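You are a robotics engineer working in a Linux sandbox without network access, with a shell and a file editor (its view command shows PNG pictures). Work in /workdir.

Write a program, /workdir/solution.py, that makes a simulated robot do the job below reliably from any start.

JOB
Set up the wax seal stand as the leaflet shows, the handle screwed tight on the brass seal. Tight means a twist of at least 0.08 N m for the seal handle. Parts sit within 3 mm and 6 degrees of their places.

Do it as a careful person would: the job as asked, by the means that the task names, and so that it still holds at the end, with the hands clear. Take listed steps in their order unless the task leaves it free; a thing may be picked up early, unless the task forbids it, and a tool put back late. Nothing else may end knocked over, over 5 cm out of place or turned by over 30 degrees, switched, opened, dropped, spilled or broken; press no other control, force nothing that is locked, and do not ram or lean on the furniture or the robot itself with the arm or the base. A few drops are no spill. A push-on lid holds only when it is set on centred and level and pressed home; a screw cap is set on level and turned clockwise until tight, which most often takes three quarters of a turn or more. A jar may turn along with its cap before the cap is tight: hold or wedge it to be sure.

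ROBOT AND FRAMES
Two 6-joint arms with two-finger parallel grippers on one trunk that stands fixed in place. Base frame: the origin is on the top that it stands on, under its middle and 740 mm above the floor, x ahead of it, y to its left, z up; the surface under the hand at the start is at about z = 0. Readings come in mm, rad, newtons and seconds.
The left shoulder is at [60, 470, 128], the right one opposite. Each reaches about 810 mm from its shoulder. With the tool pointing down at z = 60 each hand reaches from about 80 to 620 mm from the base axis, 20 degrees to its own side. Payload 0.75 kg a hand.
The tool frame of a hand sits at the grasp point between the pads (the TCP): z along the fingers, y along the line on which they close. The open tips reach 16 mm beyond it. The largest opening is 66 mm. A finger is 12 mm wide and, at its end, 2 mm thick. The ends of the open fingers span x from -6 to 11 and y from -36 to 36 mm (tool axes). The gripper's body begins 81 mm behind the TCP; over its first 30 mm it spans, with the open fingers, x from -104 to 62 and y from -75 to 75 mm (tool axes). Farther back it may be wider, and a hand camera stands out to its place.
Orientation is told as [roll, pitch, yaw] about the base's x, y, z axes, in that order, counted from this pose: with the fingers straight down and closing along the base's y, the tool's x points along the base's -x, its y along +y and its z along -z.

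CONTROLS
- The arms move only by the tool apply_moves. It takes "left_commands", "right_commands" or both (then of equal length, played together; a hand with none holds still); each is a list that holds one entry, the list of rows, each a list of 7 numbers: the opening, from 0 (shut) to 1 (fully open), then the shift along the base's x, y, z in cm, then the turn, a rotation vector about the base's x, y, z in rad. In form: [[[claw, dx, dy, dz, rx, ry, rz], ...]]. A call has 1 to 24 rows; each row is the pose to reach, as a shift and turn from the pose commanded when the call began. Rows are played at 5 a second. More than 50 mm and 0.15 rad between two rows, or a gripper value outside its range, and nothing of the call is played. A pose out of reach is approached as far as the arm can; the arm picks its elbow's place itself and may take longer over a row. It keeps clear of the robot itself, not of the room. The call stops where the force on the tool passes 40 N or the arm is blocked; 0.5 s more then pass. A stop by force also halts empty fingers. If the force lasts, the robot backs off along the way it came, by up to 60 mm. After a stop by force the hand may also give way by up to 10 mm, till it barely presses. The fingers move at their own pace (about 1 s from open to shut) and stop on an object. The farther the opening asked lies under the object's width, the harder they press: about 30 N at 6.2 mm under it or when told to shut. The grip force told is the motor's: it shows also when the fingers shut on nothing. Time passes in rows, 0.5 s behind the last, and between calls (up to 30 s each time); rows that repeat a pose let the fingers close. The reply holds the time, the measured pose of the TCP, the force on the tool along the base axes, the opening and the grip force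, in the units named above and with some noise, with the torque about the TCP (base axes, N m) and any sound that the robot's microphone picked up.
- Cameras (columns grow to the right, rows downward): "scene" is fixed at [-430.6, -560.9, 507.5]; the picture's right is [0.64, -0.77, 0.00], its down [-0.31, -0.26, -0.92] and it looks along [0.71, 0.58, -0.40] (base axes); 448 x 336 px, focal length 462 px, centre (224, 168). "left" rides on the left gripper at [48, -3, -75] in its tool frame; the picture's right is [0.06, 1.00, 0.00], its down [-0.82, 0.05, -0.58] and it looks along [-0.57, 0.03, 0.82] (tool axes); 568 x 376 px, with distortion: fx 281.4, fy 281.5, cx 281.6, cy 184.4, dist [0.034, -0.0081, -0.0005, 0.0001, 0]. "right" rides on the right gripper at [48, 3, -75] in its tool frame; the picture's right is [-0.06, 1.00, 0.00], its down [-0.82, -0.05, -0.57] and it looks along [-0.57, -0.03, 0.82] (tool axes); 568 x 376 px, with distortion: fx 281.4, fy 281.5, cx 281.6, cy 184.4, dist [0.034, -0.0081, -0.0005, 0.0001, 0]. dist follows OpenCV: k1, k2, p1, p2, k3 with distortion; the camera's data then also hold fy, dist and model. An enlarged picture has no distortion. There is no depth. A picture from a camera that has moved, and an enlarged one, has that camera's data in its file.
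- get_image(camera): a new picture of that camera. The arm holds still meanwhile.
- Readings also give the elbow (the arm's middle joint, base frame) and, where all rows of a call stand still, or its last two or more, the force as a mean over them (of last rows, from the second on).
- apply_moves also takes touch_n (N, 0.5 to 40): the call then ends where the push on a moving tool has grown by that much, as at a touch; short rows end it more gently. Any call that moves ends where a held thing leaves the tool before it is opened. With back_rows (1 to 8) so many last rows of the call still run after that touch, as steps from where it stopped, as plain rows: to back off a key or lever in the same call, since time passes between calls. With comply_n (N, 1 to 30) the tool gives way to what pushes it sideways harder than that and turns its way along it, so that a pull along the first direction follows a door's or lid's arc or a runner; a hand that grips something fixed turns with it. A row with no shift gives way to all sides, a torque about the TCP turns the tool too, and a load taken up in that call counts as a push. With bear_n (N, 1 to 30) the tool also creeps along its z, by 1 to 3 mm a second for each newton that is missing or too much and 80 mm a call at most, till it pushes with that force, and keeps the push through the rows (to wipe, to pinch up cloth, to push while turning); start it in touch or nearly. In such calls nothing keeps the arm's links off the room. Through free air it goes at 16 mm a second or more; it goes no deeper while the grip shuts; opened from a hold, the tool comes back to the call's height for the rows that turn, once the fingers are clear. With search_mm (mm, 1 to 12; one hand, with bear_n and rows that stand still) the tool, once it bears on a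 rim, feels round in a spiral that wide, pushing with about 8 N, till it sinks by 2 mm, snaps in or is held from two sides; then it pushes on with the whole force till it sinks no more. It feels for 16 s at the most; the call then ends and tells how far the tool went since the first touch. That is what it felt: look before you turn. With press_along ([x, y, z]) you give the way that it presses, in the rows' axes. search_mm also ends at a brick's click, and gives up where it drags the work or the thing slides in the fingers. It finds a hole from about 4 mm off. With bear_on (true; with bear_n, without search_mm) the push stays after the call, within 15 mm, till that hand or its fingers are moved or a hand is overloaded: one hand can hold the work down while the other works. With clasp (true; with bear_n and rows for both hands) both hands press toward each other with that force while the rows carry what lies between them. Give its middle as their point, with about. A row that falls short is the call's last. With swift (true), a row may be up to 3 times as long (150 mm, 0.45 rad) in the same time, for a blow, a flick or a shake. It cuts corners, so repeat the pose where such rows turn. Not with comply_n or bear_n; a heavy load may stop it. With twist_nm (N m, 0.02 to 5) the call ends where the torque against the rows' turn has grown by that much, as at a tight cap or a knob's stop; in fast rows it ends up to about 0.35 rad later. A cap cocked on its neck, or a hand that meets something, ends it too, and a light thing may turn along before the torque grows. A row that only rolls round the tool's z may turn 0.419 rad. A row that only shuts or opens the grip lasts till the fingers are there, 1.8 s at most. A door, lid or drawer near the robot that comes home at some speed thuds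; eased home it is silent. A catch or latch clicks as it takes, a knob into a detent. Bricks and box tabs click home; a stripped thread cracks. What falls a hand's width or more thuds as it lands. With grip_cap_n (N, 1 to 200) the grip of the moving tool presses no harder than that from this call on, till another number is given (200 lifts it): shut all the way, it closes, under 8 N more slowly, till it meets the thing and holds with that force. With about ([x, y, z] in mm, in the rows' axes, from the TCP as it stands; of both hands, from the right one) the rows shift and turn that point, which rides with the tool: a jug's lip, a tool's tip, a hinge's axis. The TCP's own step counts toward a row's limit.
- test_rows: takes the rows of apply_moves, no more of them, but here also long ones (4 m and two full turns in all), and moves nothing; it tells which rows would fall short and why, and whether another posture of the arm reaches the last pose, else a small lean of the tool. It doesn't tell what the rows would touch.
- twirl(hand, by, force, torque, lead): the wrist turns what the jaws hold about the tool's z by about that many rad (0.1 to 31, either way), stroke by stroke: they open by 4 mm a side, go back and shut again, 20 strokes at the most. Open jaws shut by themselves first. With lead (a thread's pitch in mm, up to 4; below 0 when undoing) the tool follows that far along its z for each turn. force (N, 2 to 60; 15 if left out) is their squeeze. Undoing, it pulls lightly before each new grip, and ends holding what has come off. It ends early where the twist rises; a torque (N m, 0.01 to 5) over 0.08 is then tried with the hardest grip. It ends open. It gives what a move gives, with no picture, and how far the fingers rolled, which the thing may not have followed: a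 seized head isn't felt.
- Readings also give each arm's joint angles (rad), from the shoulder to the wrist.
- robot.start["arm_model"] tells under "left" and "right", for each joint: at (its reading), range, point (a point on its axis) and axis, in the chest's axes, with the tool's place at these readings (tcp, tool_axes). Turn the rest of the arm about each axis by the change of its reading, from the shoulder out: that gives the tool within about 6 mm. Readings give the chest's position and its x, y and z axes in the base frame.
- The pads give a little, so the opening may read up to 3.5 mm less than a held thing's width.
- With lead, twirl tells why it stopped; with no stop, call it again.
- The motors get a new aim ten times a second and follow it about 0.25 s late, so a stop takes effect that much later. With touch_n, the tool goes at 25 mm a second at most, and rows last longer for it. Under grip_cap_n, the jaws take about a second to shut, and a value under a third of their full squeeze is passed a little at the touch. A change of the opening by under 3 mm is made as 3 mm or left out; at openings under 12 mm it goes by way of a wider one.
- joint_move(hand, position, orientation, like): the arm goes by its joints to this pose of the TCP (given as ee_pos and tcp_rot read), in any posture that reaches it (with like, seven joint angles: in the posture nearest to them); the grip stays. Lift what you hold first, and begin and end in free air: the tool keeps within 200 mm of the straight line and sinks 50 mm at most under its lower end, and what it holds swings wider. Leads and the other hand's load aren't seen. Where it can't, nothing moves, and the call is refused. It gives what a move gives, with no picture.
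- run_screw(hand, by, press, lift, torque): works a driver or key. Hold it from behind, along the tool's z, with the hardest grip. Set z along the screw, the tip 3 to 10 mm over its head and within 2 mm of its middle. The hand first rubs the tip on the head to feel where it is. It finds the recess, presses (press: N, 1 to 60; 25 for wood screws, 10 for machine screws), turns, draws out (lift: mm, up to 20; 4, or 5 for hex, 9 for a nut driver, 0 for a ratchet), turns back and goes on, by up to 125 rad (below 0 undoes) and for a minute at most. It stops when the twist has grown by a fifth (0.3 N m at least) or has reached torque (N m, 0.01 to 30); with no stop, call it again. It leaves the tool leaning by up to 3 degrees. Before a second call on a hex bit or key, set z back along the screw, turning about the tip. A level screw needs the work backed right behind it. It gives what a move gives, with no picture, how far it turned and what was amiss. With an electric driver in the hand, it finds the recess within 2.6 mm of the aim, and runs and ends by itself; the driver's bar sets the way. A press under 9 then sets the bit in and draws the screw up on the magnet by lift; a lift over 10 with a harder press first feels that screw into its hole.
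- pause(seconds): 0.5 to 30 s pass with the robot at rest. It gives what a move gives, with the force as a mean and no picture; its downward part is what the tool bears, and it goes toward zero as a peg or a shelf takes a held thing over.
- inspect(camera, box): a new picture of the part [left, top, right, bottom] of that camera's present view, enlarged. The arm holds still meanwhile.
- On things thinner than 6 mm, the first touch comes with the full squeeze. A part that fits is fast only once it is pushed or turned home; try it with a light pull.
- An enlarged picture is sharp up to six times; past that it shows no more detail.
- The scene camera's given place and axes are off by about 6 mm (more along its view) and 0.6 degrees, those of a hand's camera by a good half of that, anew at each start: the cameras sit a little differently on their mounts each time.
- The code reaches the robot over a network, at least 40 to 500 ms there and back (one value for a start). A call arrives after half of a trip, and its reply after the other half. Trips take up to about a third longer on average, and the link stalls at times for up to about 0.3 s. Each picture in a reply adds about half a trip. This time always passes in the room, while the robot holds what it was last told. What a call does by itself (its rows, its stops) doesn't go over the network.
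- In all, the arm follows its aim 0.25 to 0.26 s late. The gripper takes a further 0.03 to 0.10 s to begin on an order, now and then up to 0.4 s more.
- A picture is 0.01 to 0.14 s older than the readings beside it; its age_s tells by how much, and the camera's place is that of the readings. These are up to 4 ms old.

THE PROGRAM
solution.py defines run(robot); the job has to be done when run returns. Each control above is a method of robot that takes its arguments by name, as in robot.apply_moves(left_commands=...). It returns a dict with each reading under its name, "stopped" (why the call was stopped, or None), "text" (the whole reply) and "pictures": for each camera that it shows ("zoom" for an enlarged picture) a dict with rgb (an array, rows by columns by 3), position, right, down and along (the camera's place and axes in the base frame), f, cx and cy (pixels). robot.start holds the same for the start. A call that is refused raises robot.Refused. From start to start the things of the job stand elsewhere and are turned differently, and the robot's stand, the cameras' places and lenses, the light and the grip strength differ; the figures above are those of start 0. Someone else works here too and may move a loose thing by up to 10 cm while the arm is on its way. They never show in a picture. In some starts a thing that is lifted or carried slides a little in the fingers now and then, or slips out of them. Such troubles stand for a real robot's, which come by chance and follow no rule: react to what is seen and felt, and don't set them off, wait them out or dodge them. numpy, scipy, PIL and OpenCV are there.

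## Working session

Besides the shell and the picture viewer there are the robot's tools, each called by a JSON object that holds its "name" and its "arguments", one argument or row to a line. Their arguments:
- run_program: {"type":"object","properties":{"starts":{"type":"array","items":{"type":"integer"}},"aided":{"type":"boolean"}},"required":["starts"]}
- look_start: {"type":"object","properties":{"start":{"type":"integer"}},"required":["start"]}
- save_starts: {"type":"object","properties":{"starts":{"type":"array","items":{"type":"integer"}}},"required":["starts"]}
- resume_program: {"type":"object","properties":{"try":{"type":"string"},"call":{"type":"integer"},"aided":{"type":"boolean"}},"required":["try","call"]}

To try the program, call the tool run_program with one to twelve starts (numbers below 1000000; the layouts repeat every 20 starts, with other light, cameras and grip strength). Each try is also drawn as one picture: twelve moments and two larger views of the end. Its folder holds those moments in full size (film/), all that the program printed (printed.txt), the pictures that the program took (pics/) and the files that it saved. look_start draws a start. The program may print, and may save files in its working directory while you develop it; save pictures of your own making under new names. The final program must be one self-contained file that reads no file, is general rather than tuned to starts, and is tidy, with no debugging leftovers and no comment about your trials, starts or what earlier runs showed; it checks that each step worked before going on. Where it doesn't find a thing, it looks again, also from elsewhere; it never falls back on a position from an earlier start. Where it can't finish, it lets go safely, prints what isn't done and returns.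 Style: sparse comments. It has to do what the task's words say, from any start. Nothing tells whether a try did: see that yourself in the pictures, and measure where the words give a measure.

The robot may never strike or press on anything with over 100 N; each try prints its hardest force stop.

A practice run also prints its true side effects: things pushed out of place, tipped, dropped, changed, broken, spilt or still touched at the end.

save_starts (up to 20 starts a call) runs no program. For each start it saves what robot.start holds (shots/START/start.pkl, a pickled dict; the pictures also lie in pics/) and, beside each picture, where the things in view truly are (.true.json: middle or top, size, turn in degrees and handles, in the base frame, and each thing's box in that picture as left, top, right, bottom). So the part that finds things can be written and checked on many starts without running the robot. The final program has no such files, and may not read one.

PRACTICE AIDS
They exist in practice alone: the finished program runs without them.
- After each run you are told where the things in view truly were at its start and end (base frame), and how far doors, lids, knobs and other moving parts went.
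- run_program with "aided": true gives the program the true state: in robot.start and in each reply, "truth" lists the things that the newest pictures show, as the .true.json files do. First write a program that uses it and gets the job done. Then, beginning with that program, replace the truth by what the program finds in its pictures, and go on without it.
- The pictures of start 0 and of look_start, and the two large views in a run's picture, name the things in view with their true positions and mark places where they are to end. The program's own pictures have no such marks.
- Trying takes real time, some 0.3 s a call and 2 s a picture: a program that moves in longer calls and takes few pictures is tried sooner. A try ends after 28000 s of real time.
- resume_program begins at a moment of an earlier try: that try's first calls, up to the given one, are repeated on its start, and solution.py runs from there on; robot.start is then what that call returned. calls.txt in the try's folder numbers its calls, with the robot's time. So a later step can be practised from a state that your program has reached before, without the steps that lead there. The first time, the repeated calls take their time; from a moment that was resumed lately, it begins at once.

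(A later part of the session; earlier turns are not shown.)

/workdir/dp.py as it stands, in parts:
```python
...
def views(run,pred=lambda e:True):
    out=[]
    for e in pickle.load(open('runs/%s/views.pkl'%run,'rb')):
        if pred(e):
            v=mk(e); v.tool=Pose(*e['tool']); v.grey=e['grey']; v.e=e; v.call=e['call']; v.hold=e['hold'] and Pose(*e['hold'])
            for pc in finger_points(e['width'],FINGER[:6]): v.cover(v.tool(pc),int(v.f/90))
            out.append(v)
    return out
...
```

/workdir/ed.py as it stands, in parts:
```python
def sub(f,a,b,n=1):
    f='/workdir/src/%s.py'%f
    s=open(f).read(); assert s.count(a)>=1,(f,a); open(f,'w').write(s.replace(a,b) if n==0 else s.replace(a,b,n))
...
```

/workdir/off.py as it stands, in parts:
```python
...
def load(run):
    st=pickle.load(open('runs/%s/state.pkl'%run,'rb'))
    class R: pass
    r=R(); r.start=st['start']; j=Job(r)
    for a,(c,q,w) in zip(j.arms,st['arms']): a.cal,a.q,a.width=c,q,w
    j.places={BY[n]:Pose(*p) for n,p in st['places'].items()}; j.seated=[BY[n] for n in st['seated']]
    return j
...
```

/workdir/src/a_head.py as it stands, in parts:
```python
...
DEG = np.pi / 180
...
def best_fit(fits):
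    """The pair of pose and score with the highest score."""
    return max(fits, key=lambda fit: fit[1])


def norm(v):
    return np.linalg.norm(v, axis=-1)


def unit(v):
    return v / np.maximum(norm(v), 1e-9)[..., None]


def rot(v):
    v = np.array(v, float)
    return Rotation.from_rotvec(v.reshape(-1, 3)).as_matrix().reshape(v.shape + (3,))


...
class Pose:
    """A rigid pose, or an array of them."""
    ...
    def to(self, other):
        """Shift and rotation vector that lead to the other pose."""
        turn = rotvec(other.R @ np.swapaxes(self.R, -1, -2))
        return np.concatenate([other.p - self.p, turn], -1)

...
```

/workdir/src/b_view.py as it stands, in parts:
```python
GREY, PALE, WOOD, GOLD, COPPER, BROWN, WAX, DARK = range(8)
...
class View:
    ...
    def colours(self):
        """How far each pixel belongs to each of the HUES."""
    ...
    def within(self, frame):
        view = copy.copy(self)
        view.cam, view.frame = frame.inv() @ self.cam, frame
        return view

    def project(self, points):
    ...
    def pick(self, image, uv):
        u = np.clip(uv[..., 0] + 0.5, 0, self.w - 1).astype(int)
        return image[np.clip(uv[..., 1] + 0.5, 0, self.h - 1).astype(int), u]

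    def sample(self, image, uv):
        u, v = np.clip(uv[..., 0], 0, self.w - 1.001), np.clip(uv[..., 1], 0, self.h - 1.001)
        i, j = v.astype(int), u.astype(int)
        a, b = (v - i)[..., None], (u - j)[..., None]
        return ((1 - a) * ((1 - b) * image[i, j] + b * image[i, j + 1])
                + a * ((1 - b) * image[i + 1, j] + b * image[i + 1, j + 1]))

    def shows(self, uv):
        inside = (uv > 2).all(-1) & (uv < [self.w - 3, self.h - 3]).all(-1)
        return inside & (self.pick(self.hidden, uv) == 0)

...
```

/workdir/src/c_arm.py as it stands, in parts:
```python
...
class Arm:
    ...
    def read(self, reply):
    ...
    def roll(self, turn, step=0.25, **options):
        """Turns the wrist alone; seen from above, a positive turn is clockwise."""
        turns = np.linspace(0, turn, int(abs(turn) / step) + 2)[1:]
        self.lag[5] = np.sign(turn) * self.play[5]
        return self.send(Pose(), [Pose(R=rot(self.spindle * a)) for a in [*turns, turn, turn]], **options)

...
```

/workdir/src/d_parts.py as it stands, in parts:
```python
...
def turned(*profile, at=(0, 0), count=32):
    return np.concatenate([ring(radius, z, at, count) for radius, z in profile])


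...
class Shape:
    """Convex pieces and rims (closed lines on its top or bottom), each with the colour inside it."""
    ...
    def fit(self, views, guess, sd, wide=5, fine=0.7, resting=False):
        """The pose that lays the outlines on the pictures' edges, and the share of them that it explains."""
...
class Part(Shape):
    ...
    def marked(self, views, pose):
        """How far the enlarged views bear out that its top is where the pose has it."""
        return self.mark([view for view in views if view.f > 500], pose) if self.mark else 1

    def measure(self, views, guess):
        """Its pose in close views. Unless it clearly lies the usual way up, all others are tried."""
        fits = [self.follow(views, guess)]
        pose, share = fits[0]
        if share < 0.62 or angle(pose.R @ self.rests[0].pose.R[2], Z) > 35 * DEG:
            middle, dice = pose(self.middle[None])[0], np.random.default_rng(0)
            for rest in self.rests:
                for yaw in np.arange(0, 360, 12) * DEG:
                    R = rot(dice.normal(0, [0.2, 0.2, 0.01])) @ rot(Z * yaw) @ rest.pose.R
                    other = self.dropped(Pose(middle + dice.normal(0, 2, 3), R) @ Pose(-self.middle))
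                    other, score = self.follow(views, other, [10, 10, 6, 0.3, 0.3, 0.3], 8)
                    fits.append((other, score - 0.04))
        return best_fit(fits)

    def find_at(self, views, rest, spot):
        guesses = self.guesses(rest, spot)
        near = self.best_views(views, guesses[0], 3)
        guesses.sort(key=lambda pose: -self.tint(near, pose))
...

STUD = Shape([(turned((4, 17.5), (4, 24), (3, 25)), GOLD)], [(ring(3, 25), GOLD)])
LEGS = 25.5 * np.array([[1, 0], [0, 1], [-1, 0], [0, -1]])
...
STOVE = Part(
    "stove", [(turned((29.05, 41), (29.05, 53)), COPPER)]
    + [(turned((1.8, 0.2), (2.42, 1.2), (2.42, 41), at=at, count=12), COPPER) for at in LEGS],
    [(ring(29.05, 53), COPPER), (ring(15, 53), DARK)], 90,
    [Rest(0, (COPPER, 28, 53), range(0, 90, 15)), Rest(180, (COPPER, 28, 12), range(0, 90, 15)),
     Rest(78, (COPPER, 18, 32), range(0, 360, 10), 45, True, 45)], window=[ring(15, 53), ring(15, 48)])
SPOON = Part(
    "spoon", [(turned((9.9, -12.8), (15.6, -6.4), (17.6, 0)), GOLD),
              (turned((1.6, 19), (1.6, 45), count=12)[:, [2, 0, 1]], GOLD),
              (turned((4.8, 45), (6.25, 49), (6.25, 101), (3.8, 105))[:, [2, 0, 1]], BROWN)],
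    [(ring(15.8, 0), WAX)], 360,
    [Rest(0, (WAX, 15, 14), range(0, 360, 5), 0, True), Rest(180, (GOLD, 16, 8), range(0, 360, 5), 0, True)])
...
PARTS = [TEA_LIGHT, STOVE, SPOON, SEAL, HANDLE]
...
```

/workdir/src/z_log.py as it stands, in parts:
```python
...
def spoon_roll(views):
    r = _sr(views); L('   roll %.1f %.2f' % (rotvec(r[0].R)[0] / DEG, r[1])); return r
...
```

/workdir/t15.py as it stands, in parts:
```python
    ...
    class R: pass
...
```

```bash
cd /workdir && cat src/c_arm.py src/e_room.py
```

```text
JOINTS = [0, 1, 3, 4, 5, 6]
# Joint offsets, sag of the joints, camera mount (shift, turn), base (shift, yaw).
CAL_MEAN = np.r_[np.zeros(6), np.array([0, 0, 0.3, -0.8, -0.7, 0]) * DEG, np.zeros(10)]
CAL_SD = np.r_[np.array([1.5, 1, 1, 3, 2, 3, 0.01, 0.4, 0.8, 0.7, 0.5, 0.01]) * DEG,
               [3.5] * 3, [0.4 * DEG] * 3, 15, 15, 0.5, 1.5 * DEG]
PLAY = np.array([0.18, 0.9, 0.4, 0.2, 0.3, 0.2]) * DEG
FULL_OPENING = 66.0
# Cuts through a finger: z, x from, x to, y from, y to (y counted from the pad's face).
FINGER = np.array([[16, -1.6, 8.4, 0, 1.5], [8, -2.9, 10, 0, 5], [0, -4.3, 11.6, 0, 8.6], [-12, -6.3, 13.9, 0, 14],
                   [-25, -9, 17, 0, 20], [-42, -13, 21, 0, 28], [-60, -18, 28, 0, 28]])
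# The gripper's body as balls: x, y, z, radius.
BODY = np.array([[-6, y, -95, 36] for y in (-58, -29, 0, 29, 58)]
                + [[50, 0, -86, 20], [-92, 0, -120, 42], [-55, 0, -125, 28], [0, 0, -150, 50], [0, 0, -200, 50]], float)


def finger_points(width, cuts=FINGER):
    one = np.array([[x, y, c[0]] for c in cuts for x in (c[1], (c[1] + c[2]) / 2, c[2]) for y in c[3:]])
    return [(one + Y * width / 2) * [1, side, 1] for side in (1, -1)]


class Arm:
    """One arm: calibrated kinematics, its camera, and moves that allow for joint friction."""

    def __init__(self, robot, side):
        self.robot, self.side = robot, side
        self.sign = 1 if side == "left" else -1
        start = robot.start
        model = start["arm_model"][side]
        chest = Pose(start["chest position"], np.array(start["chest axes"]).T)
        self.q_ref = np.array(model["at"])[JOINTS]
        self.points = chest(np.array(model["point"])[JOINTS])
        self.axes = unit(np.array(model["axis"])[JOINTS]) @ chest.R.T
        self.limits = np.array(model["range"])[JOINTS]
        self.tool_ref = chest @ Pose(model["tcp"], rot(rotvec(np.array(model["tool_axes"]).T)))
        self.cal, self.cal_mean, self.cal_sd = CAL_MEAN.copy(), CAL_MEAN.copy(), CAL_SD.copy()
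        self.fixes, self.grey = [], np.ones(3)
        self.lag, self.play = np.zeros(6), PLAY.copy()
        self.opening, self.spindle = FULL_OPENING, -Z
        self.read(start)
        self.mount = self.chain(self.q)[0].inv() @ View(start["pictures"][side]).cam

    def chain(self, q):
        """Uncalibrated tool pose with the joints' axes and places, in the base frame."""
        turns = rot(self.axes * (q - self.q_ref)[..., None])
        frame = Pose(np.zeros(q.shape[:-1] + (3,)), np.broadcast_to(np.eye(3), q.shape[:-1] + (3, 3)))
        axes, points = [], []
        for j, at in enumerate(self.points):
            axes.append(frame.R @ self.axes[j])
            points.append(frame.R @ at + frame.p)
            frame = frame @ Pose(at - turns[..., j, :, :] @ at, turns[..., j, :, :])
        return frame @ self.tool_ref, np.stack(axes, -2), np.stack(points, -2)

    def joints_for(self, pose, q, steps=25):
        for _ in range(steps):
            tool, axes, points = self.chain(q)
            miss = tool.to(pose) * [1, 1, 1, 200, 200, 200]
            if np.abs(miss).max() < 0.005:
                break
            Jt = np.concatenate([np.cross(axes, tool.p[..., None, :] - points), 200 * axes], -1)
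            step = np.linalg.solve(Jt @ np.swapaxes(Jt, -1, -2) + 20 * np.eye(6), Jt @ miss[..., None])[..., 0]
            q = q + step / np.maximum(np.abs(step).max(-1, keepdims=True) / 0.6, 1)
        return q, norm(miss) < 0.5

    def errors(self, q, cal):
        tool, axes, points = self.chain(q)
        hand, forearm = (tool.p + points[..., 4, :]) / 2, (points[..., 2, :] + points[..., 4, :]) / 2
        mass = np.stack([forearm] * 2 + [hand] * 4, -2)
        return cal[:6] + cal[6:12] * (axes * np.cross(mass - points, -Z)).sum(-1) / 300

    def base(self, cal=None):
        cal = self.cal if cal is None else cal
        return Pose(cal[18:21], rot(Z * cal[21]))

    def camera_mount(self, cal=None):
        cal = self.cal if cal is None else cal
        return Pose(cal[12:15], rot(cal[15:18])) @ self.mount

    def tool(self, q=None, cal=None):
        """True pose of the TCP."""
        q, cal = self.q if q is None else q, self.cal if cal is None else cal
        return self.base(cal) @ self.chain(q + self.errors(q, cal))[0]

    def solve(self, pose, near=None):
        """Joint readings that give the true pose, and whether the arm can take them."""
        pose = self.base().inv() @ pose
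        if near is None:
            wrist = pose.p - 200 * pose.R[..., 2] - self.points[0]
            q = np.zeros(pose.p.shape[:-1] + (6,)) + [0, 0.4, 1.3, 0, 1.4, 0]
            q[..., 0] = np.arctan2(wrist[..., 1], wrist[..., 0]) * self.axes[0, 2]
            tool, axes, _ = self.chain(q)
            q[..., 5] = (tool.to(pose)[..., 3:] * axes[..., 5, :]).sum(-1)
        else:
            q = np.zeros(pose.p.shape[:-1] + (6,)) + near
        q, ok = self.joints_for(pose, q)
        q = q - self.errors(q - self.cal[:6], self.cal)
        low, high = self.limits[:, 0] + 0.07, self.limits[:, 1] - 0.07
        low[2:5], high[3] = (0.5, -2, 0.2), 2
        if near is None:
            q[..., 5] = (q[..., 5] + np.pi) % (2 * np.pi) - np.pi
        else:
            low, high = np.minimum(low, near - 0.04), np.maximum(high, near + 0.04)
        return q, ok & ((q > low) & (q < high)).all(-1)

    def parked(self):
        """Joint readings that keep the hand high and on its own side."""
        return self.solve(self.base() @ Pose([320, self.sign * 400, 230], facing(-0.3 * self.sign)))[0]

    def calibrate(self):
        qs = np.array([fix[0] for fix in self.fixes])
        cams = Pose.stack([fix[1] for fix in self.fixes])
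        white = []
        for age, (_, _, cov) in enumerate(self.fixes[::-1]):
            slack = np.array([0.3] * 3 + [0.07 * DEG] * 3) * (0.3, 0.6, 1, 1.5)[min(age, 3)]
            white.insert(0, np.linalg.cholesky(np.linalg.inv(cov + np.diag(slack ** 2))).T)
        white = np.array(white)

        def misfit(x):
            cal = self.cal_mean + x * self.cal_sd
            miss = (white @ cams.to(self.tool(qs, cal) @ self.camera_mount(cal))[..., None])[..., 0]
            return np.r_[(miss / (1 + (norm(miss) / 6) ** 2)[:, None] ** 0.25).ravel(), x]

        x = least_squares(misfit, (self.cal - self.cal_mean) / self.cal_sd, max_nfev=10).x
        self.cal = self.cal_mean + x * self.cal_sd

    def look(self, box=None):
        if box is None:
            view = View(self.robot.get_image(camera=self.side)["pictures"][self.side])
        else:
            view = View(self.robot.inspect(camera=self.side, box=box)["pictures"]["zoom"])
        view.q, view.width, view.grey = self.q, self.width, self.grey
        self.place_view(view)
        return view

    def place_view(self, view):
        view.tool = self.tool(view.q)
        view.cam = view.tool @ self.camera_mount()
        view.hidden[:] = 0
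        margin = 9 if self.cal_sd[12] > 1 else 1
        for piece in finger_points(view.width, FINGER[:6]):
            view.cover(view.tool(piece), int(margin * view.f / 90))

    def fix(self, view):
        """Calibrates the arm with the view, if that shows enough of the mat."""
        fix = fix_on_mat(view, False) if len(self.fixes) > 2 else None
        fix = fix or fix_on_mat(view, True)
        if fix and len(self.fixes) > 2 and norm(fix[0].p - view.cam.p) > 12:
            fix = None
        if fix:
            self.fixes = self.fixes[-39:] + [(view.q, *fix)]
            self.calibrate()
            self.place_view(view)
            view.fixed = True
            view.grey = self.grey = 0.6 * self.grey + 0.4 * mat_colour(view, self.grey)
        return view

    def find_fingers(self, views):
        """Corrects the camera's place on the hand by where the open fingertips show."""
        brightest = np.max([view.rgb for view in views], axis=0)
        view = View({**views[0].picture, "rgb": brightest * 80 / np.percentile(brightest.max(2), 70)})
        view.cam = self.camera_mount()
        tips, share = FINGERTIPS.fit([view], Pose(), [5, 5, 5, 0.001, 0.001, 0.001], 6, 0.5)
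        if share > 0.4:
            self.cal[12:15] = self.cal_mean[12:15] = self.cal[12:15] - tips.p
            self.cal_sd[12:15] = 0.15
            self.calibrate()
        return share > 0.4

    def zoom(self, view, points):
        """An enlarged picture of these points, from where the view was taken."""
        uv, size = view.project(points), np.array([view.w, view.h])
        half = size * np.clip((np.ptp(uv, axis=0) / size).max() / 2 + 0.04, 0.09, 0.5)
        middle = np.clip((uv.min(0) + uv.max(0)) / 2, half, size - half)
        return self.look([int(edge) for edge in np.r_[middle - half, middle + half]])

    def read(self, reply):
        side = self.side
        axes = Rotation.from_euler("xyz", reply[side + "_tcp_rot"]).as_matrix() @ DOWN
        rough = np.array(reply[side + "_joint angles"])[JOINTS]
        self.q = self.joints_for(Pose(reply[side + "_ee_pos"], axes), rough)[0]
        self.width = reply[side + "_grip_width"]
        self.force, self.twist = np.array(reply[side + "_ft_force"]), reply[side + "_torque"][2]
        self.reply = reply

    def send(self, start, poses, **options):
        rows = [[self.opening / FULL_OPENING, *(step[:3] / 10), *step[3:]] for step in map(start.to, poses)]
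        rows = [[float(value) for value in row] for row in rows]
        self.read(self.robot.apply_moves(**{self.side + "_commands": [rows]}, **options))
        self.spindle = rot(rows[-1][4:]) @ self.spindle
        return self.reply["stopped"]

    def anchor(self):
        """Commands a known pose, so that `spindle` is the very axis about which only the wrist turns."""
        pose = self.chain(self.q)[0].moved(8 * Z)
        angles = Rotation.from_matrix(pose.R @ DOWN).as_euler("xyz")
        self.read(self.robot.joint_move(hand=self.side, position=pose.p.tolist(), orientation=angles.tolist(),
                                        like=self.reply[self.side + "_joint angles"]))
        self.spindle, self.lag = pose.R[:, 2], np.zeros(6)
        return self.reply["stopped"]

    def roll(self, turn, step=0.25, **options):
        """Turns the wrist alone; seen from above, a positive turn is clockwise."""
        turns = np.linspace(0, turn, int(abs(turn) / step) + 2)[1:]
        self.lag[5] = np.sign(turn) * self.play[5]
        return self.send(Pose(), [Pose(R=rot(self.spindle * a)) for a in [*turns, turn, turn]], **options)

    def bear_down(self):
        """Lets the joints tend downward, short of moving, so that a shaken hand does not creep up."""
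        step = self.solve(self.tool().moved(-Z), self.q)[0] - self.q
        lag = 0.7 * self.play * np.clip(3 * step / np.abs(step).max(), -1, 1)
        lag[5] = self.lag[5]
        poses = self.chain(self.q + np.array([self.lag, lag]))[0]
        self.lag = lag
        return self.send(poses[0], [poses[1]] * 2)

    def bears_twist(self, least):
        """Whether the wrist keeps up at least this torque, taken over several readings."""
        twists = [self.twist]
        while len(twists) < 4 and np.mean(twists) > least:
            self.read(self.robot.pause(seconds=0.5))
            twists.append(self.twist)
        return np.mean(twists) > least

    def follow(self, path, pace=30.0, **options):
        """Runs through joint waypoints, leading each joint by its play. Returns why it stopped."""
        q0, lag0 = self.q.copy(), self.lag.copy()
        aims, lag, last = [q0 + lag0], lag0, q0
        for q in path:
            lag = np.clip(lag + 10 * (q - last), -self.play, self.play)
            probes = self.chain(np.linspace(aims[-1], q + lag, 9))[0]
            steps = 8 * probes[:-1].to(probes[1:])
            turn = max(norm(steps[:, 3:]).max(), np.abs(q + lag - aims[-1]).max())
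            count = int(max(norm(steps[:, :3]).max() / pace, turn / 0.13)) + 1
            aims += list(np.linspace(aims[-1], q + lag, count + 1)[1:])
            last = q
        poses = self.chain(np.array(aims + [aims[-1]]))[0]
        stopped = None
        for i in range(0, len(aims), 24):
            stopped = self.send(poses[i], [poses[k] for k in range(i + 1, min(i + 24, len(aims)) + 1)], **options)
            if stopped:
                self.lag = np.zeros(6)
                return stopped
        went = self.q - q0
        behind = aims[-1] - self.q
        sliding = (np.abs(went) > 0.4 * DEG) & (went * lag > 0)
        turned = sliding & (lag * lag0 < -0.9 * self.play ** 2)
        if len(aims) < 4 and np.abs(went).max() < 6 * DEG and not options:
            seen = np.clip(np.abs(behind - lag0) / 2, 0.5 * PLAY, 2 * PLAY)
            self.play = np.where(turned, 0.6 * self.play + 0.4 * seen, self.play)
        self.lag = np.where(sliding, np.sign(lag) * self.play, np.clip(behind, -self.play, self.play))
        return None

    def straight(self, pose, pace=20.0, **options):
        here = self.tool()
        step = here.to(pose)
        count = int(max(norm(step[:3]) / 20, norm(step[3:]) / 0.12)) + 1
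        path, q = [], self.q
        for k in range(1, count + 1):
            q, _ = self.solve(here.moved(step[:3] * k / count, step[3:] * k / count), q)
            path.append(q)
        if norm(self.tool(q).to(pose)[:3]) > 3:
            raise Trouble("a pose is out of reach")
        return self.follow(path, pace, **options)

    def settle(self, pose, tolerance, tries=4):
        """Corrects the tool's place until it lies within the tolerances along x, y and z."""
        for _ in range(tries):
            before = self.tool().p
            miss = pose.p - before
            if (np.abs(miss) < tolerance).all():
                break
            check(self.straight(pose))
            if miss[2] < -1.5 and self.tool().p[2] - before[2] > miss[2] / 4 and self.force[2] > 16:
                self.straight(self.tool().moved(-2 * miss))
                raise Trouble("the fingers met something")

    def grip(self, opening, **options):
        self.opening = float(np.clip(opening, 0, FULL_OPENING))
        return self.send(Pose(), [Pose()] * 2, **options)


class Block:
    """An obstacle: a box whose edges along its own z are rounded."""

    def __init__(self, middle, half, rounding=0.0, R=np.eye(3)):
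        self.pose, self.half, self.rounding = Pose(middle, R), np.array(half, float), rounding

    def at(self, pose):
        pose = pose @ self.pose
        return Block(pose.p, self.half, self.rounding, pose.R)

    def distance(self, points):
        d = np.abs((points - self.pose.p) @ self.pose.R) - self.half
        flat = d[..., :2] + self.rounding
        side = norm(np.maximum(flat, 0)) + np.minimum(flat.max(-1), 0) - self.rounding
        return np.hypot(np.maximum(side, 0), np.maximum(d[..., 2], 0)) + np.minimum(np.maximum(side, d[..., 2]), 0)


def drum(middle, radius, half_length, R=np.eye(3)):
    return Block(middle, [radius, radius, half_length], radius, R)


GROUND = [Block([0, 0, -100], [2000, 2000, 100]), Block([*MAT_MID, 0], [*MAT_HALF, MAT_Z])]
STAND = Block([0, 0, 0], [*STAND_HALF, STAND_Z])
FORK = [drum([0, 78, 50], 5, 25), Block([0, 78, 80], [11, 4, 7])]
PEG_AND_REST = [drum([-28, -218, 9], 4.5, 10), Block([-56, 234, 10], [14, 5, 10])]
# The leaflet leans back from somewhere behind the mat; all that room is kept out of.
LEAFLET = Block(np.array([160, 0, 0]) + rot(Y * 23 * DEG) @ [150, 0, 140], [150, 600, 170], R=rot(Y * 23 * DEG))
# The trunk and the shoulders, in the base frame.
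ROBOT = [drum([8, 0, 0], 52, 58), drum([8, 0, 0], 36, 120), drum([-15, 0, 0], 35, 500)]
ROBOT += [drum([60, y, 0], radius, height) for y in (470, -470) for radius, height in ((105, 40), (75, 170))]
# How far an arm may lean out past its own base; there is a wall on the right.
ELBOW_ROOM = {"left": 120, "right": 55}
LOW_PARTS = Block([0, 0, 0], [600, 600, 36])
BULK = {TEA_LIGHT: [drum([0, 0, 8], 19, 8)],
        STOVE: [drum([0, 0, 26.5], 29, 26.5)],
        SPOON: [drum([0, 0, -6], 17.6, 6.5), Block([30, 0, 0], [16, 2, 2]),
                drum([75, 0, 0], 6.3, 30, rot(Y * 90 * DEG))],
        SEAL: [Block([0, 0, 8.5], [12, 12, 8.5]), drum([0, 0, 21], 4, 4)],
        HANDLE: [drum([0, 0, 18], 8, 18), drum([0, 0, 52], 13, 17)]}


def ground_level(points, margin=0.0):
    """Height of table, mat, stand or pocket under the points; the margin shrinks what is raised."""
    xy = points[..., :2]
    on_mat, on_stand = (np.abs(xy - MAT_MID) < MAT_HALF - margin).all(-1), (np.abs(xy) < STAND_HALF - margin).all(-1)
    in_pocket = (norm(xy) < 19.65 + margin) | (np.abs(xy - SQUARE_POCKET[:2]) < 12.5 + margin).all(-1)
    return np.select([in_pocket, on_stand, on_mat], [POCKET_Z, STAND_Z, MAT_Z], 0.0)


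def gap(points, blocks):
    return reduce(np.minimum, (block.distance(points) for block in blocks))


def hand_balls(width):
    fingers = np.concatenate(finger_points(width))
    return np.r_[np.c_[fingers, np.zeros(len(fingers))], BODY]


def arm_balls(arm, q):
    """Middles of balls along the forearm and the hand, for keeping the arms apart."""
    tool, _, joints = arm.chain(q)
    elbow, wrist = joints[..., 2, :], joints[..., 4, :]
    forearm = np.stack([elbow + (wrist - elbow) * k for k in (0, 0.25, 0.5, 0.75)], -2)
    return arm.base()(forearm), arm.base()(tool(np.r_[BODY[:, :3], [[0, 0, -45], [0, 0, -10]]]))


def clearance(arm, q, blocks, width, other=None, load=None):
    """Least gap between the arm (with a load of points in the tool's frame) and its surroundings."""
    balls = hand_balls(width)
    if load is not None:
        balls = np.r_[balls, np.c_[load, np.zeros(len(load))]]
    forearm, hand = arm_balls(arm, q)
    mine = np.concatenate([forearm, hand], -2)
    beyond_base = arm.sign * (mine[..., 1] - arm.base()(arm.points)[1, 1])
    least = np.min([(gap(arm.tool(q)(balls[:, :3]), blocks) - balls[:, 3]).min(-1),
                    gap(forearm, blocks).min(-1) - 45, ELBOW_ROOM[arm.side] - beyond_base.max(-1)], axis=0)
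    if other is not None:
        theirs = np.concatenate(arm_balls(other, other.q))
        least = np.minimum(least, norm(mine[..., None, :] - theirs).min((-1, -2)) - 100)
    return least
```

```bash
cd /workdir && cat src/z_log.py dp.py t23.py t20.py tr.sh ev.sh lg.sh ed.py
```

```text
import sys, pickle, traceback, time as _time
_log = open('log.txt', 'w'); _views = []; _calls = [0]; _job = [None]; _depth = [0]
np.set_printoptions(suppress=True, linewidth=200, precision=2)
def L(*a):
    print('%4d' % _calls[0], ' ' * _depth[0], *a, file=_log, flush=True)
def P(p):
    return None if p is None else '%s %s' % (p.p.round(2), np.degrees(rotvec(p.R)).round(1))
def wrap(cls, name, before=None, after=None):
    f = getattr(cls, name)
    def g(*a, **k):
        if before: L(name, before(*a, **k))
        _depth[0] += 1
        try: r = f(*a, **k)
        except (Trouble, _job[0].robot.Refused) as e:
            L(name, 'TROUBLE', e); raise
        finally: _depth[0] -= 1
        if after:
            t = after(r, *a, **k)
            if t is not None: L(name, '->', t)
        return r
    setattr(cls, name, g)
def _pack(v):
    return v if isinstance(v, dict) else dict(new=True, rgb=v.rgb.astype('u1'), K=v.K, dist=v.dist, p=v.cam.p, R=v.cam.R, tool=(v.tool.p, v.tool.R), width=v.width, grey=v.grey, side=v.side, call=v.call, held=v.held, hold=v.hold and (v.hold.p, v.hold.R), fixed=v.fixed)
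def _keep(v, a, box=None):
    _views.append(v); v.side = a.side; v.call = _calls[0]; v.held = _job[0].held and _job[0].held.name; v.hold = _job[0].hold
    if len(_views) > 13: _views[:-1] = [_pack(x) for x in _views[:-1]]
wrap(Arm, 'look', None, _keep)
_look = Arm.look
def _look2(a, box=None):
    q = a.q.copy(); t = a.tool(); v = _look(a, box)
    if np.abs(q - a.q).max() > .001: L('   crept', np.degrees(a.q - q), t.to(a.tool())[:3])
    return v
Arm.look = _look2
_fix = Arm.fix
def _fix2(a, v):
    t = a.tool(); r = _fix(a, v)
    if v.fixed and norm(t.p - a.tool().p) > .7: L('   refix', t.to(a.tool()) * [1, 1, 1, 57, 57, 57], 'resid', a.fixes[-1][1].to(v.cam) * [1, 1, 1, 57, 57, 57], 'sd', np.sqrt(np.diag(a.fixes[-1][2]))[:3])
    return r
Arm.fix = _fix2
_follow0 = Arm.follow
def _follow1(a, path, *x, **k):
    q = a.q.copy(); lag = a.lag.copy(); r = _follow0(a, path, *x, **k)
    if VERB: L('      q', a.q, 'want', np.degrees(path[-1] - q), 'err', np.degrees(a.q - path[-1]), 'lag0', np.degrees(lag), 'play', np.degrees(a.play))
    return r
Arm.follow = _follow1
VERB = 0
wrap(Arm, 'fix', None, lambda r, a, v: None if v.fixed else 'NOT FIXED')
wrap(Arm, 'straight', None, lambda r, a, pose, *x, **k: 'err %s F %s %s' % (pose.to(a.tool())[:3], a.force, r or ''))
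wrap(Arm, 'grip', None, lambda r, a, o, **k: '%s %.1f' % (o, a.width))
wrap(Arm, 'find_fingers', None, lambda r, a, v: '%s %s base %s grey %s' % (r, a.cal[12:15], a.cal[18:21], a.grey))
wrap(Part, 'find', None, lambda r, p, v, *a: '%s %s %.2f' % (p.name, P(r[0]), r[1]) if r[1] > .3 else None)
_fit = Part.follow
def _follow(p, views, guess, sd=LOOSE, *a, **k):
    r = _fit(p, views, guess, sd, *a, **k)
    if len(views) > 1 and not a and sd is LOOSE: L('follow', p.name, len(views), P(r[0]), 'moved', guess.to(r[0]) * [1, 1, 1, 57, 57, 57], '%.2f' % r[1])
    return r
Part.follow = _follow
def _part(j, a):
    return '%s part %s stand %s' % (j.held.name, P(a.tool() @ j.hold), P(j.stand))
wrap(Job, 'check_hold', None, lambda r, j, a, *x, **k: _part(j, a))
wrap(Job, 'plan', None, lambda r, j, p, *a, **k: r and '%s %s grasp %s lean %.0f goal %s %s' % (p.name, r[0].side, P(j.places[p] @ r[1]), np.degrees(angle((j.places[p] @ r[1]).R[:, 2], -Z)), P(r[2]), r[3]))
wrap(Job, 'in_place', None, lambda r, j, a, p, g, y: '%s %s miss %s' % (r, p.name, g.to(j.places[p]) * [1, 1, 1, 57, 57, 57]))
_f2 = Shape.fit
def _fit2(p, views, guess, sd, *a, **k):
    r = _f2(p, views, guess, sd, *a, **k)
    if isinstance(p, Part) and sys._getframe(1).f_code.co_name in ('check_hold', 'in_place', 'measure_handle'): L('   fit', p.name, 'moved', guess.to(r[0]) * [1, 1, 1, 57, 57, 57], '%.2f' % r[1])
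    return r
Shape.fit = _fit2
wrap(Job, 'measure_handle', None, lambda r, j, a: '%.2f %s tool %s' % (r, P(j.places[HANDLE]), a.tool().p))
wrap(Arm, 'bears_twist', None, lambda r, a, least: '%s least %.3f twist %.2f q5 %.2f' % (r, least, a.twist, a.q[5]) if a.twist > .12 or r else None)
wrap(Arm, 'roll', None, lambda r, a, t, *x, **k: 'z %.1f twist %.2f q5 %.2f' % (a.tool().p[2], a.twist, a.q[5]))
wrap(Arm, 'bear_down', None, lambda r, a: '%s F %s' % (a.tool().p, a.force))
wrap(Part, 'measure', None, lambda r, p, v, g: '%s %s tilt %.0f %.2f' % (p.name, P(r[0]), np.degrees(tilt(r[0])), r[1]))
_sr = spoon_roll
def spoon_roll(views):
    r = _sr(views); L('   roll %.1f %.2f' % (rotvec(r[0].R)[0] / DEG, r[1])); return r
wrap(Job, 'notice', None, lambda r, j, v: r or None)
for _n in 'survey search reach_for take seat let_go tighten empty_hands review set_down move leave'.split():
    if hasattr(Job, _n): wrap(Job, _n, lambda j, *a, **k: ' '.join(getattr(x, 'name', getattr(x, 'side', '')) for x in a))
class _Spy:
    def __init__(s, r): s._r = r; s.start = r.start; s.Refused = r.Refused
    def __getattr__(s, n):
        def f(**k):
            _calls[0] += 1
            r = getattr(s._r, n)(**k)
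            extra = {a: b for a, b in k.items() if 'commands' not in a and a not in ('camera', 'box')}
            if r.get('stopped') or 'ound' in r.get('text', ''): L('CALL', n, extra, r.get('stopped'), '|', ' '.join(l for l in r['text'].splitlines() if not l.startswith(('left_', 'right_', 'chest', 'time_s', 'left joints', 'right joints')))[:700])
            return r
        return f
def BEFORE(job): pass
def run(robot):
    job = _job[0] = Job(_Spy(robot)); t0 = _time.process_time()
    try: BEFORE(job); job.work()
    except Exception as e:
        traceback.print_exc(file=_log); print('EXC', repr(e))
    try: job.leave()
    except Exception as e:
        traceback.print_exc(file=_log); print('EXC2', repr(e))
    if job.undone(): print(job.undone())
    L('UNDONE', job.undone())
    L('end cpu %.0f' % (_time.process_time() - t0), {p.name: P(q) for p, q in job.places.items()})
    pickle.dump(dict(arms=[(a.cal, a.q, a.width) for a in job.arms], start={k: v for k, v in robot.start.items() if k != 'pictures'} | dict(pictures={s: robot.start['pictures'][s] for s in ('left', 'right')}), places={p.name: (q.p, q.R) for p, q in job.places.items()}, seated=[p.name for p in job.seated], held=job.held and job.held.name), open('state.pkl', 'wb'))
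    pickle.dump([_pack(v) for v in _views], open('views.pkl', 'wb'))
    import resource; L('rss', resource.getrusage(resource.RUSAGE_SELF).ru_maxrss // 1024)
from dv import *
exec(open('src/d_parts.py').read()+open('src/e_room.py').read())
NAMES={'tea light':TEA_LIGHT,'wax stove':STOVE,'melting spoon':SPOON,'brass seal':SEAL,'seal handle':HANDLE}
def mk2(e):
    v=mk(e); tool=Pose(*e['tool'])
    for pc in finger_points(e['width'],FINGER[:6]): v.cover(tool(pc),int(4*v.f/90))
    return v
def crop(view,shape,pose,size=200,half=None):
    uv=view.project(pose(shape.points)); c=(uv.min(0)+uv.max(0))/2; h=half or np.ptp(uv,axis=0).max()*.7+8; k=size/2/h
    M=np.array([[k,0,size/2-k*c[0]],[0,k,size/2-k*c[1]]]); im=cv2.warpAffine(view.rgb[...,::-1].astype('u1'),M,(size,size),flags=cv2.INTER_CUBIC)
    for u in view.project(pose(shape.outline(view,pose,120)[0])): cv2.circle(im,tuple((M@[*u,1]).round().astype(int)),1,(0,255,0),-1)
    return im
def views(run,pred=lambda e:True):
    out=[]
    for e in pickle.load(open('runs/%s/views.pkl'%run,'rb')):
        if pred(e):
            v=mk(e); v.tool=Pose(*e['tool']); v.grey=e['grey']; v.e=e; v.call=e['call']; v.hold=e['hold'] and Pose(*e['hold'])
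            for pc in finger_points(e['width'],FINGER[:6]): v.cover(v.tool(pc),int(v.f/90))
            out.append(v)
    return out
def bgr(v):
    im=v.rgb[...,::-1].astype('u1').copy(); cv2.putText(im,str(v.call),(5,20),0,.7,(255,0,255),2); return im
def P(p): return '%s %s'%(p.p.round(1),np.degrees(rotvec(p.R)).round(0))
from dp import *
import re,glob
def stove_turn(views, pose):
    turns = rot(np.outer(np.arange(-45, 45) * DEG, Z))
    legs = (pose @ Pose(np.zeros((90, 3)), turns))(turned(*[(25.5, z) for z in range(2, 40, 2)], count=4))
    score = 0
    for view in views:
        across = 4 * unit(np.cross(legs - view.cam.p, pose.R[:, 2]))
        left, middle, right = (view.sample(view.tones, view.project(legs + k * across)) for k in (-1, 0, 1))
        bar = np.clip(((middle - left) * (middle - right)).sum(-1), 0, CAP) ** .5
        score += (bar * view.shows(view.project(legs))).sum(1)
    return score
def rep(s):
    s=sum(np.roll(s,k) for k in range(-2,3))/5; k=s.argmax(); d=np.abs((np.arange(90)-k+45)%90-45)
    return '%3d %4.0f/%3.0f/%3.0f'%(k-45,s[k],s[d>9].max(),np.median(s))
for d in sorted(glob.glob('runs/03[12]*')):
    run=d[5:]; log=open('runs/%s/log.txt'%run).read()
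    for m in re.finditer(r'(?m)^ *(\d+) +measure -> stove \[(.*?)\] \[(.*?)\]',log):
        c=int(m[1]); g=Pose(np.array(m[2].split(),float),rot(np.array(m[3].split(),float)*DEG))
        vs=views(run,lambda e:c-8<=e['call']<=c+18); w=[v for v in vs if v.call<=c][-3:]
        h=[v for v in vs if v.e['held']]
        out=''
        for CAP in (4,):
            out+=' | '+rep(stove_turn(w,g))
            for k in (0,2):
                if len(h)>k+1: out+=' | '+rep(stove_turn([v.within(v.tool) for v in h[k:k+2]],h[min(k+2,len(h)-1)].hold))
        print(run[9:],c,out)
import re,glob,numpy as np
from collections import defaultdict
S=defaultdict(list)
for d in sorted(glob.glob('runs/0[23]*')):
    if d[5:8] not in ('027','029','030','031','032'): continue
    fits=[];out=[];last=None
    for l in open(d+'/log.txt'):
        m=re.match(r' *(\d+) +fit (.*) moved \[(.*)\] (\S+)',l)
        if m: fits.append((np.array(m[3].split(),float),float(m[4])))
        m=re.match(r' *(\d+) +check_hold -> (.*) part',l)
        if m:
            fits=fits[-3:]
            best=max(fits,key=lambda f:f[1]); S[m[2]].append(fits[0][1])
            first=last!=m[2]; last=m[2]
            if best[1]<.5 or (best[1]>fits[0][1]+.08): out.append('%s %s%s %.2f>%.2f %s'%(m[1],m[2][:4],'*'*first,fits[0][1],best[1],' '.join('%.0f'%x for x in best[0]) if best[1]>fits[0][1]+.08 else ''))
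        if 'fit ' not in l and 'roll' not in l: fits=[]
        if 'take ' in l: last=None
    if out: print(d[5:],' | '.join(out[:7]))
for k,v in S.items(): print(k,np.percentile(v,[5,15,50,85]).round(2))
#!/bin/sh
for d in runs/$1_*; do echo "== $d: $(grep -E 'TROUBLE|CALL|in_place -> False|search [a-z]+( light)? $' $d/log.txt | grep -vE 'move TROUBLE|joint_move|pause|twist_nm' | sed 's/  */ /g; s/CALL apply_moves {} stopped in row [0-9]* //' | cut -c1-${2:-75} | head -${3:-8} | tr '\n' '|')"; done
#!/bin/sh
for d in "$@"; do echo "=== $d"; grep -aE 'TOPPL|TROUBLE|measure ->|in_place|search [a-z]+( light)? $|CALL|set_down|  seat ' $d/log.txt | grep -vE 'move TROUBLE|joint_move|pause|twist_nm' | sed 's/  */ /g; s/\[ /[/g; s/CALL apply_moves {} stopped in row [0-9]* //; s/\] \[.*\] tilt/]/; s/measure -> //; s/in_place -> True \([a-z ]*\) miss.*/OK \1/; s/^ //' | cut -c1-90 | tr '\n' '|'; echo; done
#!/bin/sh
# usage: lg.sh run from to [grep -v pattern]
awk -v a=${2:-0} -v b=${3:-99999} '$1+0>=a && $1+0<=b && $1 ~ /^[0-9]+$/' /workdir/runs/$1/log.txt | grep -Ev "${4:-straight|  fit |refix|grip ->|NOT FIXED}" | sed 's/  */ /g; s/\[ /[/g; s/ stand \[.*//' | cut -c1-${5:-170}
def sub(f,a,b,n=1):
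    f='/workdir/src/%s.py'%f
    s=open(f).read(); assert s.count(a)>=1,(f,a); open(f,'w').write(s.replace(a,b) if n==0 else s.replace(a,b,n))
def cut(f,a,b,new):
    f='/workdir/src/%s.py'%f
    s=open(f).read(); i=s.index(a); k=s.index(b,i); open(f,'w').write(s[:i]+new+s[k:])
```

```bash
cd /workdir && cat > t23.py <<'E'
from dp import *
import re,glob,sys
def stove_turn(views, pose, mode):
    turns = rot(np.outer(np.arange(-45, 45) * DEG, Z))
    local = Pose(np.zeros((90, 3)), turns)(turned(*[(25.5, z) for z in range(2, 40, 2)], count=4))
    score = 0; cnt=0
    for view in views:
        view = view.within(pose)
        ray = local - view.cam.p
        radii = np.array([norm((local + ray * ((z - local[..., 2]) / ray[..., 2])[..., None])[..., :2]) for z in (41, 53)])
        free = ((radii > 31).all(0) | (radii < 13).all(0)) & view.shows(view.project(local))
        across = 4 * unit(np.cross(ray, Z))
        left, middle, right = (view.sample(view.tones, view.project(local + k * across)) for k in (-1, 0, 1))
        bar = np.clip(((middle - left) * (middle - right)).sum(-1), 0, 4) ** .5
        l, m, r = (view.pick(view.colours[...,COPPER], view.project(local + k * across)) for k in (-1, 0, 1))
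        if mode==1: bar = bar*(0.3+m)
        if mode==2: bar = 2*np.clip(m-np.maximum(l,r),0,1)
        score += (bar * free).sum(1); cnt+=free.sum(1)
    return score
def rep(s):
    s=sum(np.roll(s,k) for k in range(-2,3))/5; k=s.argmax(); d=np.abs((np.arange(90)-k+45)%90-45)
    return '%3d %3.0f/%3.0f'%(k-45,s[k],s[d>9].max())
for d in sorted(glob.glob('runs/03[12]*')):
    run=d[5:]; log=open('runs/%s/log.txt'%run).read()
    for m in re.finditer(r'(?m)^ *(\d+) +measure -> stove \[(.*?)\] \[(.*?)\]',log):
        c=int(m[1]); g=Pose(np.array(m[2].split(),float),rot(np.array(m[3].split(),float)*DEG))
        vs=views(run,lambda e:c-8<=e['call']<=c+18); w=[v for v in vs if v.call<=c][-3:]
        h=[v for v in vs if v.e['held']]
        out=''
        for mode in (0,1):
            out+=' || '+rep(stove_turn(w,g,mode))
            for k in (0,2):
                if len(h)>k+1: out+=' | '+rep(stove_turn([v.within(v.tool) for v in h[k:k+2]],h[min(k+2,len(h)-1)].hold,mode))
        print(run[9:],c,out)
E
python3 t23.py
```

```text
101 74  ||  -1  99/ 16 |  -1  77/ 28 |   2  73/ 46 ||   1  42/  6 |   0  42/  9 |   0  52/ 14
102 102  ||  -1  85/ 19 |   2  61/ 12 |   0  70/ 27 ||  -1  38/  6 |   0  31/  4 |   0  49/  8
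103 89  ||  -1  83/ 24 |  -1  48/  9 |  -1  50/ 21 ||  -1  32/ 10 |   0  21/  3 |   0  37/  6
104 76  ||   0  42/ 12 |   1  60/ 11 |  -1  54/ 15 ||   0  13/  3 |   1  27/  3 |   0  38/  4
105 79  ||  -1  25/ 10 |  -1  48/ 13 |  -1  48/ 12 ||  -1   8/  3 |   0  30/  4 |   0  40/  4
107 86  ||  -1  95/ 32 |   0  72/ 44 |  -1  71/ 44 ||   0  32/ 10 |   0  35/ 13 |   0  50/ 13
108 68  ||   1  89/ 26 |  -2  44/ 14 |  -1  44/ 18 ||   0  30/  8 |   0  18/  4 |   0  33/  5
109 87  ||  -1  34/  6 |  -1  44/ 12 |  -1  44/ 10 ||  -1  11/  2 |   0  22/  4 |   0  34/  3
110 75  ||   1  76/ 36 |  -1  44/ 19 |  -2  44/ 10 ||  -1  30/  8 |   0  19/  5 |   0  32/  3
111 155  ||   0  88/ 28 |   0  61/  9 |   1  57/ 14 ||   0  28/  9 |   0  29/  3 |   1  41/  4
80 104  ||   0  80/ 14 |  -2  44/ 11 |  -2  44/  6 ||  -1  31/  5 |   0  17/  3 |  -1  31/  2
106 101  ||   0  87/ 23 |   0  57/ 27 |  13  33/ 31 ||   0  40/ 12 |   0  25/  8 |  -1  14/ 10
110 75  ||   1  71/ 31 |  -1  44/ 18 |  -1  44/ 13 ||  -1  27/  5 |   0  18/  5 |   0  34/  4
112 128  ||  -2  88/ 24 |  -1  61/ 25 |  -1  63/ 33 ||  -1  30/  7 |   0  26/  8 |  -1  40/ 10
113 89  ||   1 145/ 35 |   1  96/ 32 |   0  93/ 54 ||   0  54/ 11 |   0  64/ 10 |   0  74/ 16
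114 82  ||   0  75/ 18 |   0  62/ 11 |   0  54/ 15 ||  -1  27/  4 |   0  30/  3 |   0  42/  4
115 74  ||   1  89/ 20 |   2  52/ 17 |   0  55/ 16 ||   0  44/ 11 |   0  22/  5 |  -1  37/  5
116 96  ||   1  88/ 25 |   1  64/ 21 |  -1  68/ 42 ||   1  29/  7 |   0  21/  7 |   0  36/ 13
117 183  ||   1  88/ 27 |   0  48/ 12 |  -1  48/ 12 ||   0  37/  8 |   0  20/  4 |   0  34/  4
118 116  ||  -1  41/ 13 |   1  48/ 15 |  -1  51/ 13 ||  -1  12/  4 |   0  24/  5 |   0  36/  4
119 79  ||  19  75/ 28 |  18  61/ 17 |  18  44/ 16 ||  19  23/  8 |  19  25/  5 |  19  33/  5
119 239  ||  15  77/ 26 |  17  54/ 15 |  19  54/ 51 ||  16  28/  8 |  17  19/  4 |  17  32/ 15
119 409  ||  -1  47/  5 |  -2  53/ 10 |   1  54/ 21 ||  -1  14/  1 |  -1  25/  3 |   0  42/  6
120 98  ||   0  80/ 12 |  -1  44/ 11 |  -2  44/  5 ||   0  32/  3 |   0  20/  3 |  -1  35/  2
68 96  ||   1  93/ 28 |   0  45/ 16 |   0  52/ 12 ||   0  36/  9 |   0  22/  5 |   0  41/  4
```

```bash
cd /workdir && python3 - <<'E'
from ed import *
sub('d_parts','''STUD = Shape(''','''def stove_turn(views):
    """How the stove is turned about its axis, by where its legs show, in views within its supposed pose."""
    turns = Pose(np.zeros((90, 3)), rot(np.outer(np.arange(-45, 45) * DEG, Z)))
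    legs, score = turns(turned(*[(25.5, z) for z in range(2, 40, 2)], count=4)), 0
    for view in views:
        ray, uv = legs - view.cam.p, view.project(legs)
        radii = np.array([norm((legs + ray * ((z - legs[..., 2:]) / ray[..., 2:]))[..., :2]) for z in (41, 53)])
        free = ((radii > 31).all(0) | (radii < 13).all(0) | (view.cam.p[2] < 0)) & view.shows(uv)
        left, right = (view.sample(view.tones, view.project(legs + k * unit(np.cross(ray, Z)))) for k in (-4, 4))
        middle = view.sample(view.tones, uv)
        bar = np.sqrt(np.clip(((middle - left) * (middle - right)).sum(-1), 0, 4))
        score += (bar * (0.3 + view.pick(view.colours, uv)[..., COPPER]) * free).sum(1)
    score = sum(np.roll(score, k) for k in range(-2, 3)) / 5
    best = score.argmax()
    clear = score[best] > max(1.8 * np.roll(score, -best)[10:-9].max(), 6)
    return turns[best] if clear and abs(best - 45) > 2 else Pose()


STUD = Shape(''')
sub('d_parts','''                    fits.append((other, score - 0.04))
        return best_fit(fits)
''','''                    fits.append((other, score - 0.04))
        pose, share = best_fit(fits)
        if self is STOVE and abs(pose.R[2, 2]) > 0.9:
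            pose = pose @ stove_turn([view.within(pose) for view in views])
        return pose, share
''')
E
cat > t24.py <<'E'
from dp import *
import pickle,sys,time
from itertools import product
pairs=pickle.load(open('v/pairs.pkl','rb'))
print(len(pairs),pairs[:3])
E
python3 t24.py; cat dv.py | head -30
```

```text
1151 [('027_start60', 44, 'tea light', True), ('027_start60', 48, 'tea light', False), ('027_start60', 52, 'tea light', False)]
import pickle,m,sys
exec(open('src/a_head.py').read()+open('src/b_view.py').read()+open('src/c_arm.py').read())
np.set_printoptions(suppress=True,linewidth=200,precision=2)
def mk(e):
    o=.5 if e.get('new') else .5*e['K'][0,0]/281.5
    v=View(dict(rgb=e['rgb'],f=e['K'][0,0],fy=e['K'][1,1],cx=e['K'][0,2]+o,cy=e['K'][1,2]+o,dist=e['dist'],position=e['p'],right=e['R'][:,0],down=e['R'][:,1],along=e['R'][:,2])); return v
def plane(v,o,a,b,ra,rb,k,g=10,gam=1):
    j,i=np.mgrid[0:int((rb[1]-rb[0])*k),0:int((ra[1]-ra[0])*k)]
    P=np.array(o,float)+(ra[0]+i/k)[...,None]*a+(rb[1]-j/k)[...,None]*b
    uv=v.project(P).astype('f4'); im=cv2.remap((255*(v.rgb[...,::-1]/255)**gam).astype('u1'),uv[...,0],uv[...,1],cv2.INTER_CUBIC); ov=im.copy()
    for s in range(-400,400,g):
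        cv2.line(ov,(int((s-ra[0])*k),0),(int((s-ra[0])*k),2000),(0,255,0)); cv2.line(ov,(0,int((rb[1]-s)*k)),(2000,int((rb[1]-s)*k)),(0,255,0))
    im=cv2.addWeighted(im,.7,ov,.3,0)
    for s in range(-400,400,2*g):
        cv2.putText(im,str(s),(int((s-ra[0])*k),12),0,.4,(255,0,255)); cv2.putText(im,str(s),(0,int((rb[1]-s)*k)),0,.4,(255,0,255))
    return im
```

```bash
cd /workdir && cat > t24.py <<'E'
import os; os.environ['OMP_NUM_THREADS']='1'
from dp import *
import pickle,sys,time
from itertools import product,groupby
cv2.setNumThreads(1)
pairs=pickle.load(open('v/pairs.pkl','rb'))
PN={p.name:p for p in PARTS}
slack = np.array([1.5, 0.5, 1.5, 0.03, 0.1, 0.05])
runs=sorted({p[0] for p in pairs})[int(sys.argv[1])::2]
res=[]
for run in runs:
    ps=[p for p in pairs if p[0]==run]; calls={p[1] for p in ps}
    vs={v.call:v for v in views(run,lambda e:e['call'] in calls or e['call']+1 in calls)}
    for _,c,name,first in ps:
        if c not in vs or c-1 not in vs: continue
        part=PN[name]; inside=[vs[k].within(vs[c-1].tool) for k in (c-1,c)]; h0=vs[c].hold
        firm = slack if first else slack * [0.15, 0.15, 0.15, 0.15, 0.15, 0.7]
        hold, share = part.fit(inside, h0, firm, 3, 0.5)
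        if part is SPOON:
            roll, share = spoon_roll([v.within(hold) for v in inside]); hold = hold @ roll
        s0=share*part.marked(inside,hold)
        loc=part.fit(inside,h0,slack,3,.5); s1=loc[1]*part.marked(inside,loc[0])
        r=dict(run=run,c=c,name=name,first=first,s0=s0,s1=s1,d0=h0.to(hold),d1=h0.to(loc[0]),multi=[])
        if max(s0,s1)<.66:
            t=time.time()
            w=part.fit(inside,h0,slack*[5,2,5,2,3,2],9,.5); r['wide']=(h0.to(w[0]),w[1]*part.marked(inside,w[0]))
            for dz,turn in product((-3,0,4,8,12),(0,-8,8,-16,16)):
                f=part.fit(inside,Pose(Z*dz,rot(Y*turn*DEG))@h0,slack*[2,1,2,1,1,1],4,.5)
                r['multi'].append((dz,turn,h0.to(f[0]),f[1],part.marked(inside,f[0]) if f[1]>s0 else 1))
            r['t']=time.time()-t
        res.append(r)
        for k in (c-1,c):
            vs[k].__dict__.pop('colours',0); vs[k].__dict__.pop('tones',0)
    pickle.dump(res,open('v/multi%s.pkl'%sys.argv[1],'wb'))
E
(timeout 570 python3 t24.py 0 & timeout 570 python3 t24.py 1; wait); python3 -c "
import pickle
r=pickle.load(open('v/multi0.pkl','rb'))+pickle.load(open('v/multi1.pkl','rb'))
print(len(r), sum(1 for x in r if x['multi']), [round(x['t'],1) for x in r if x['multi']][:10])"
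```

```text
1151 490 [1.0, 1.0, 1.0, 1.1, 0.9, 0.9, 0.9, 0.8, 0.8, 0.8]
```

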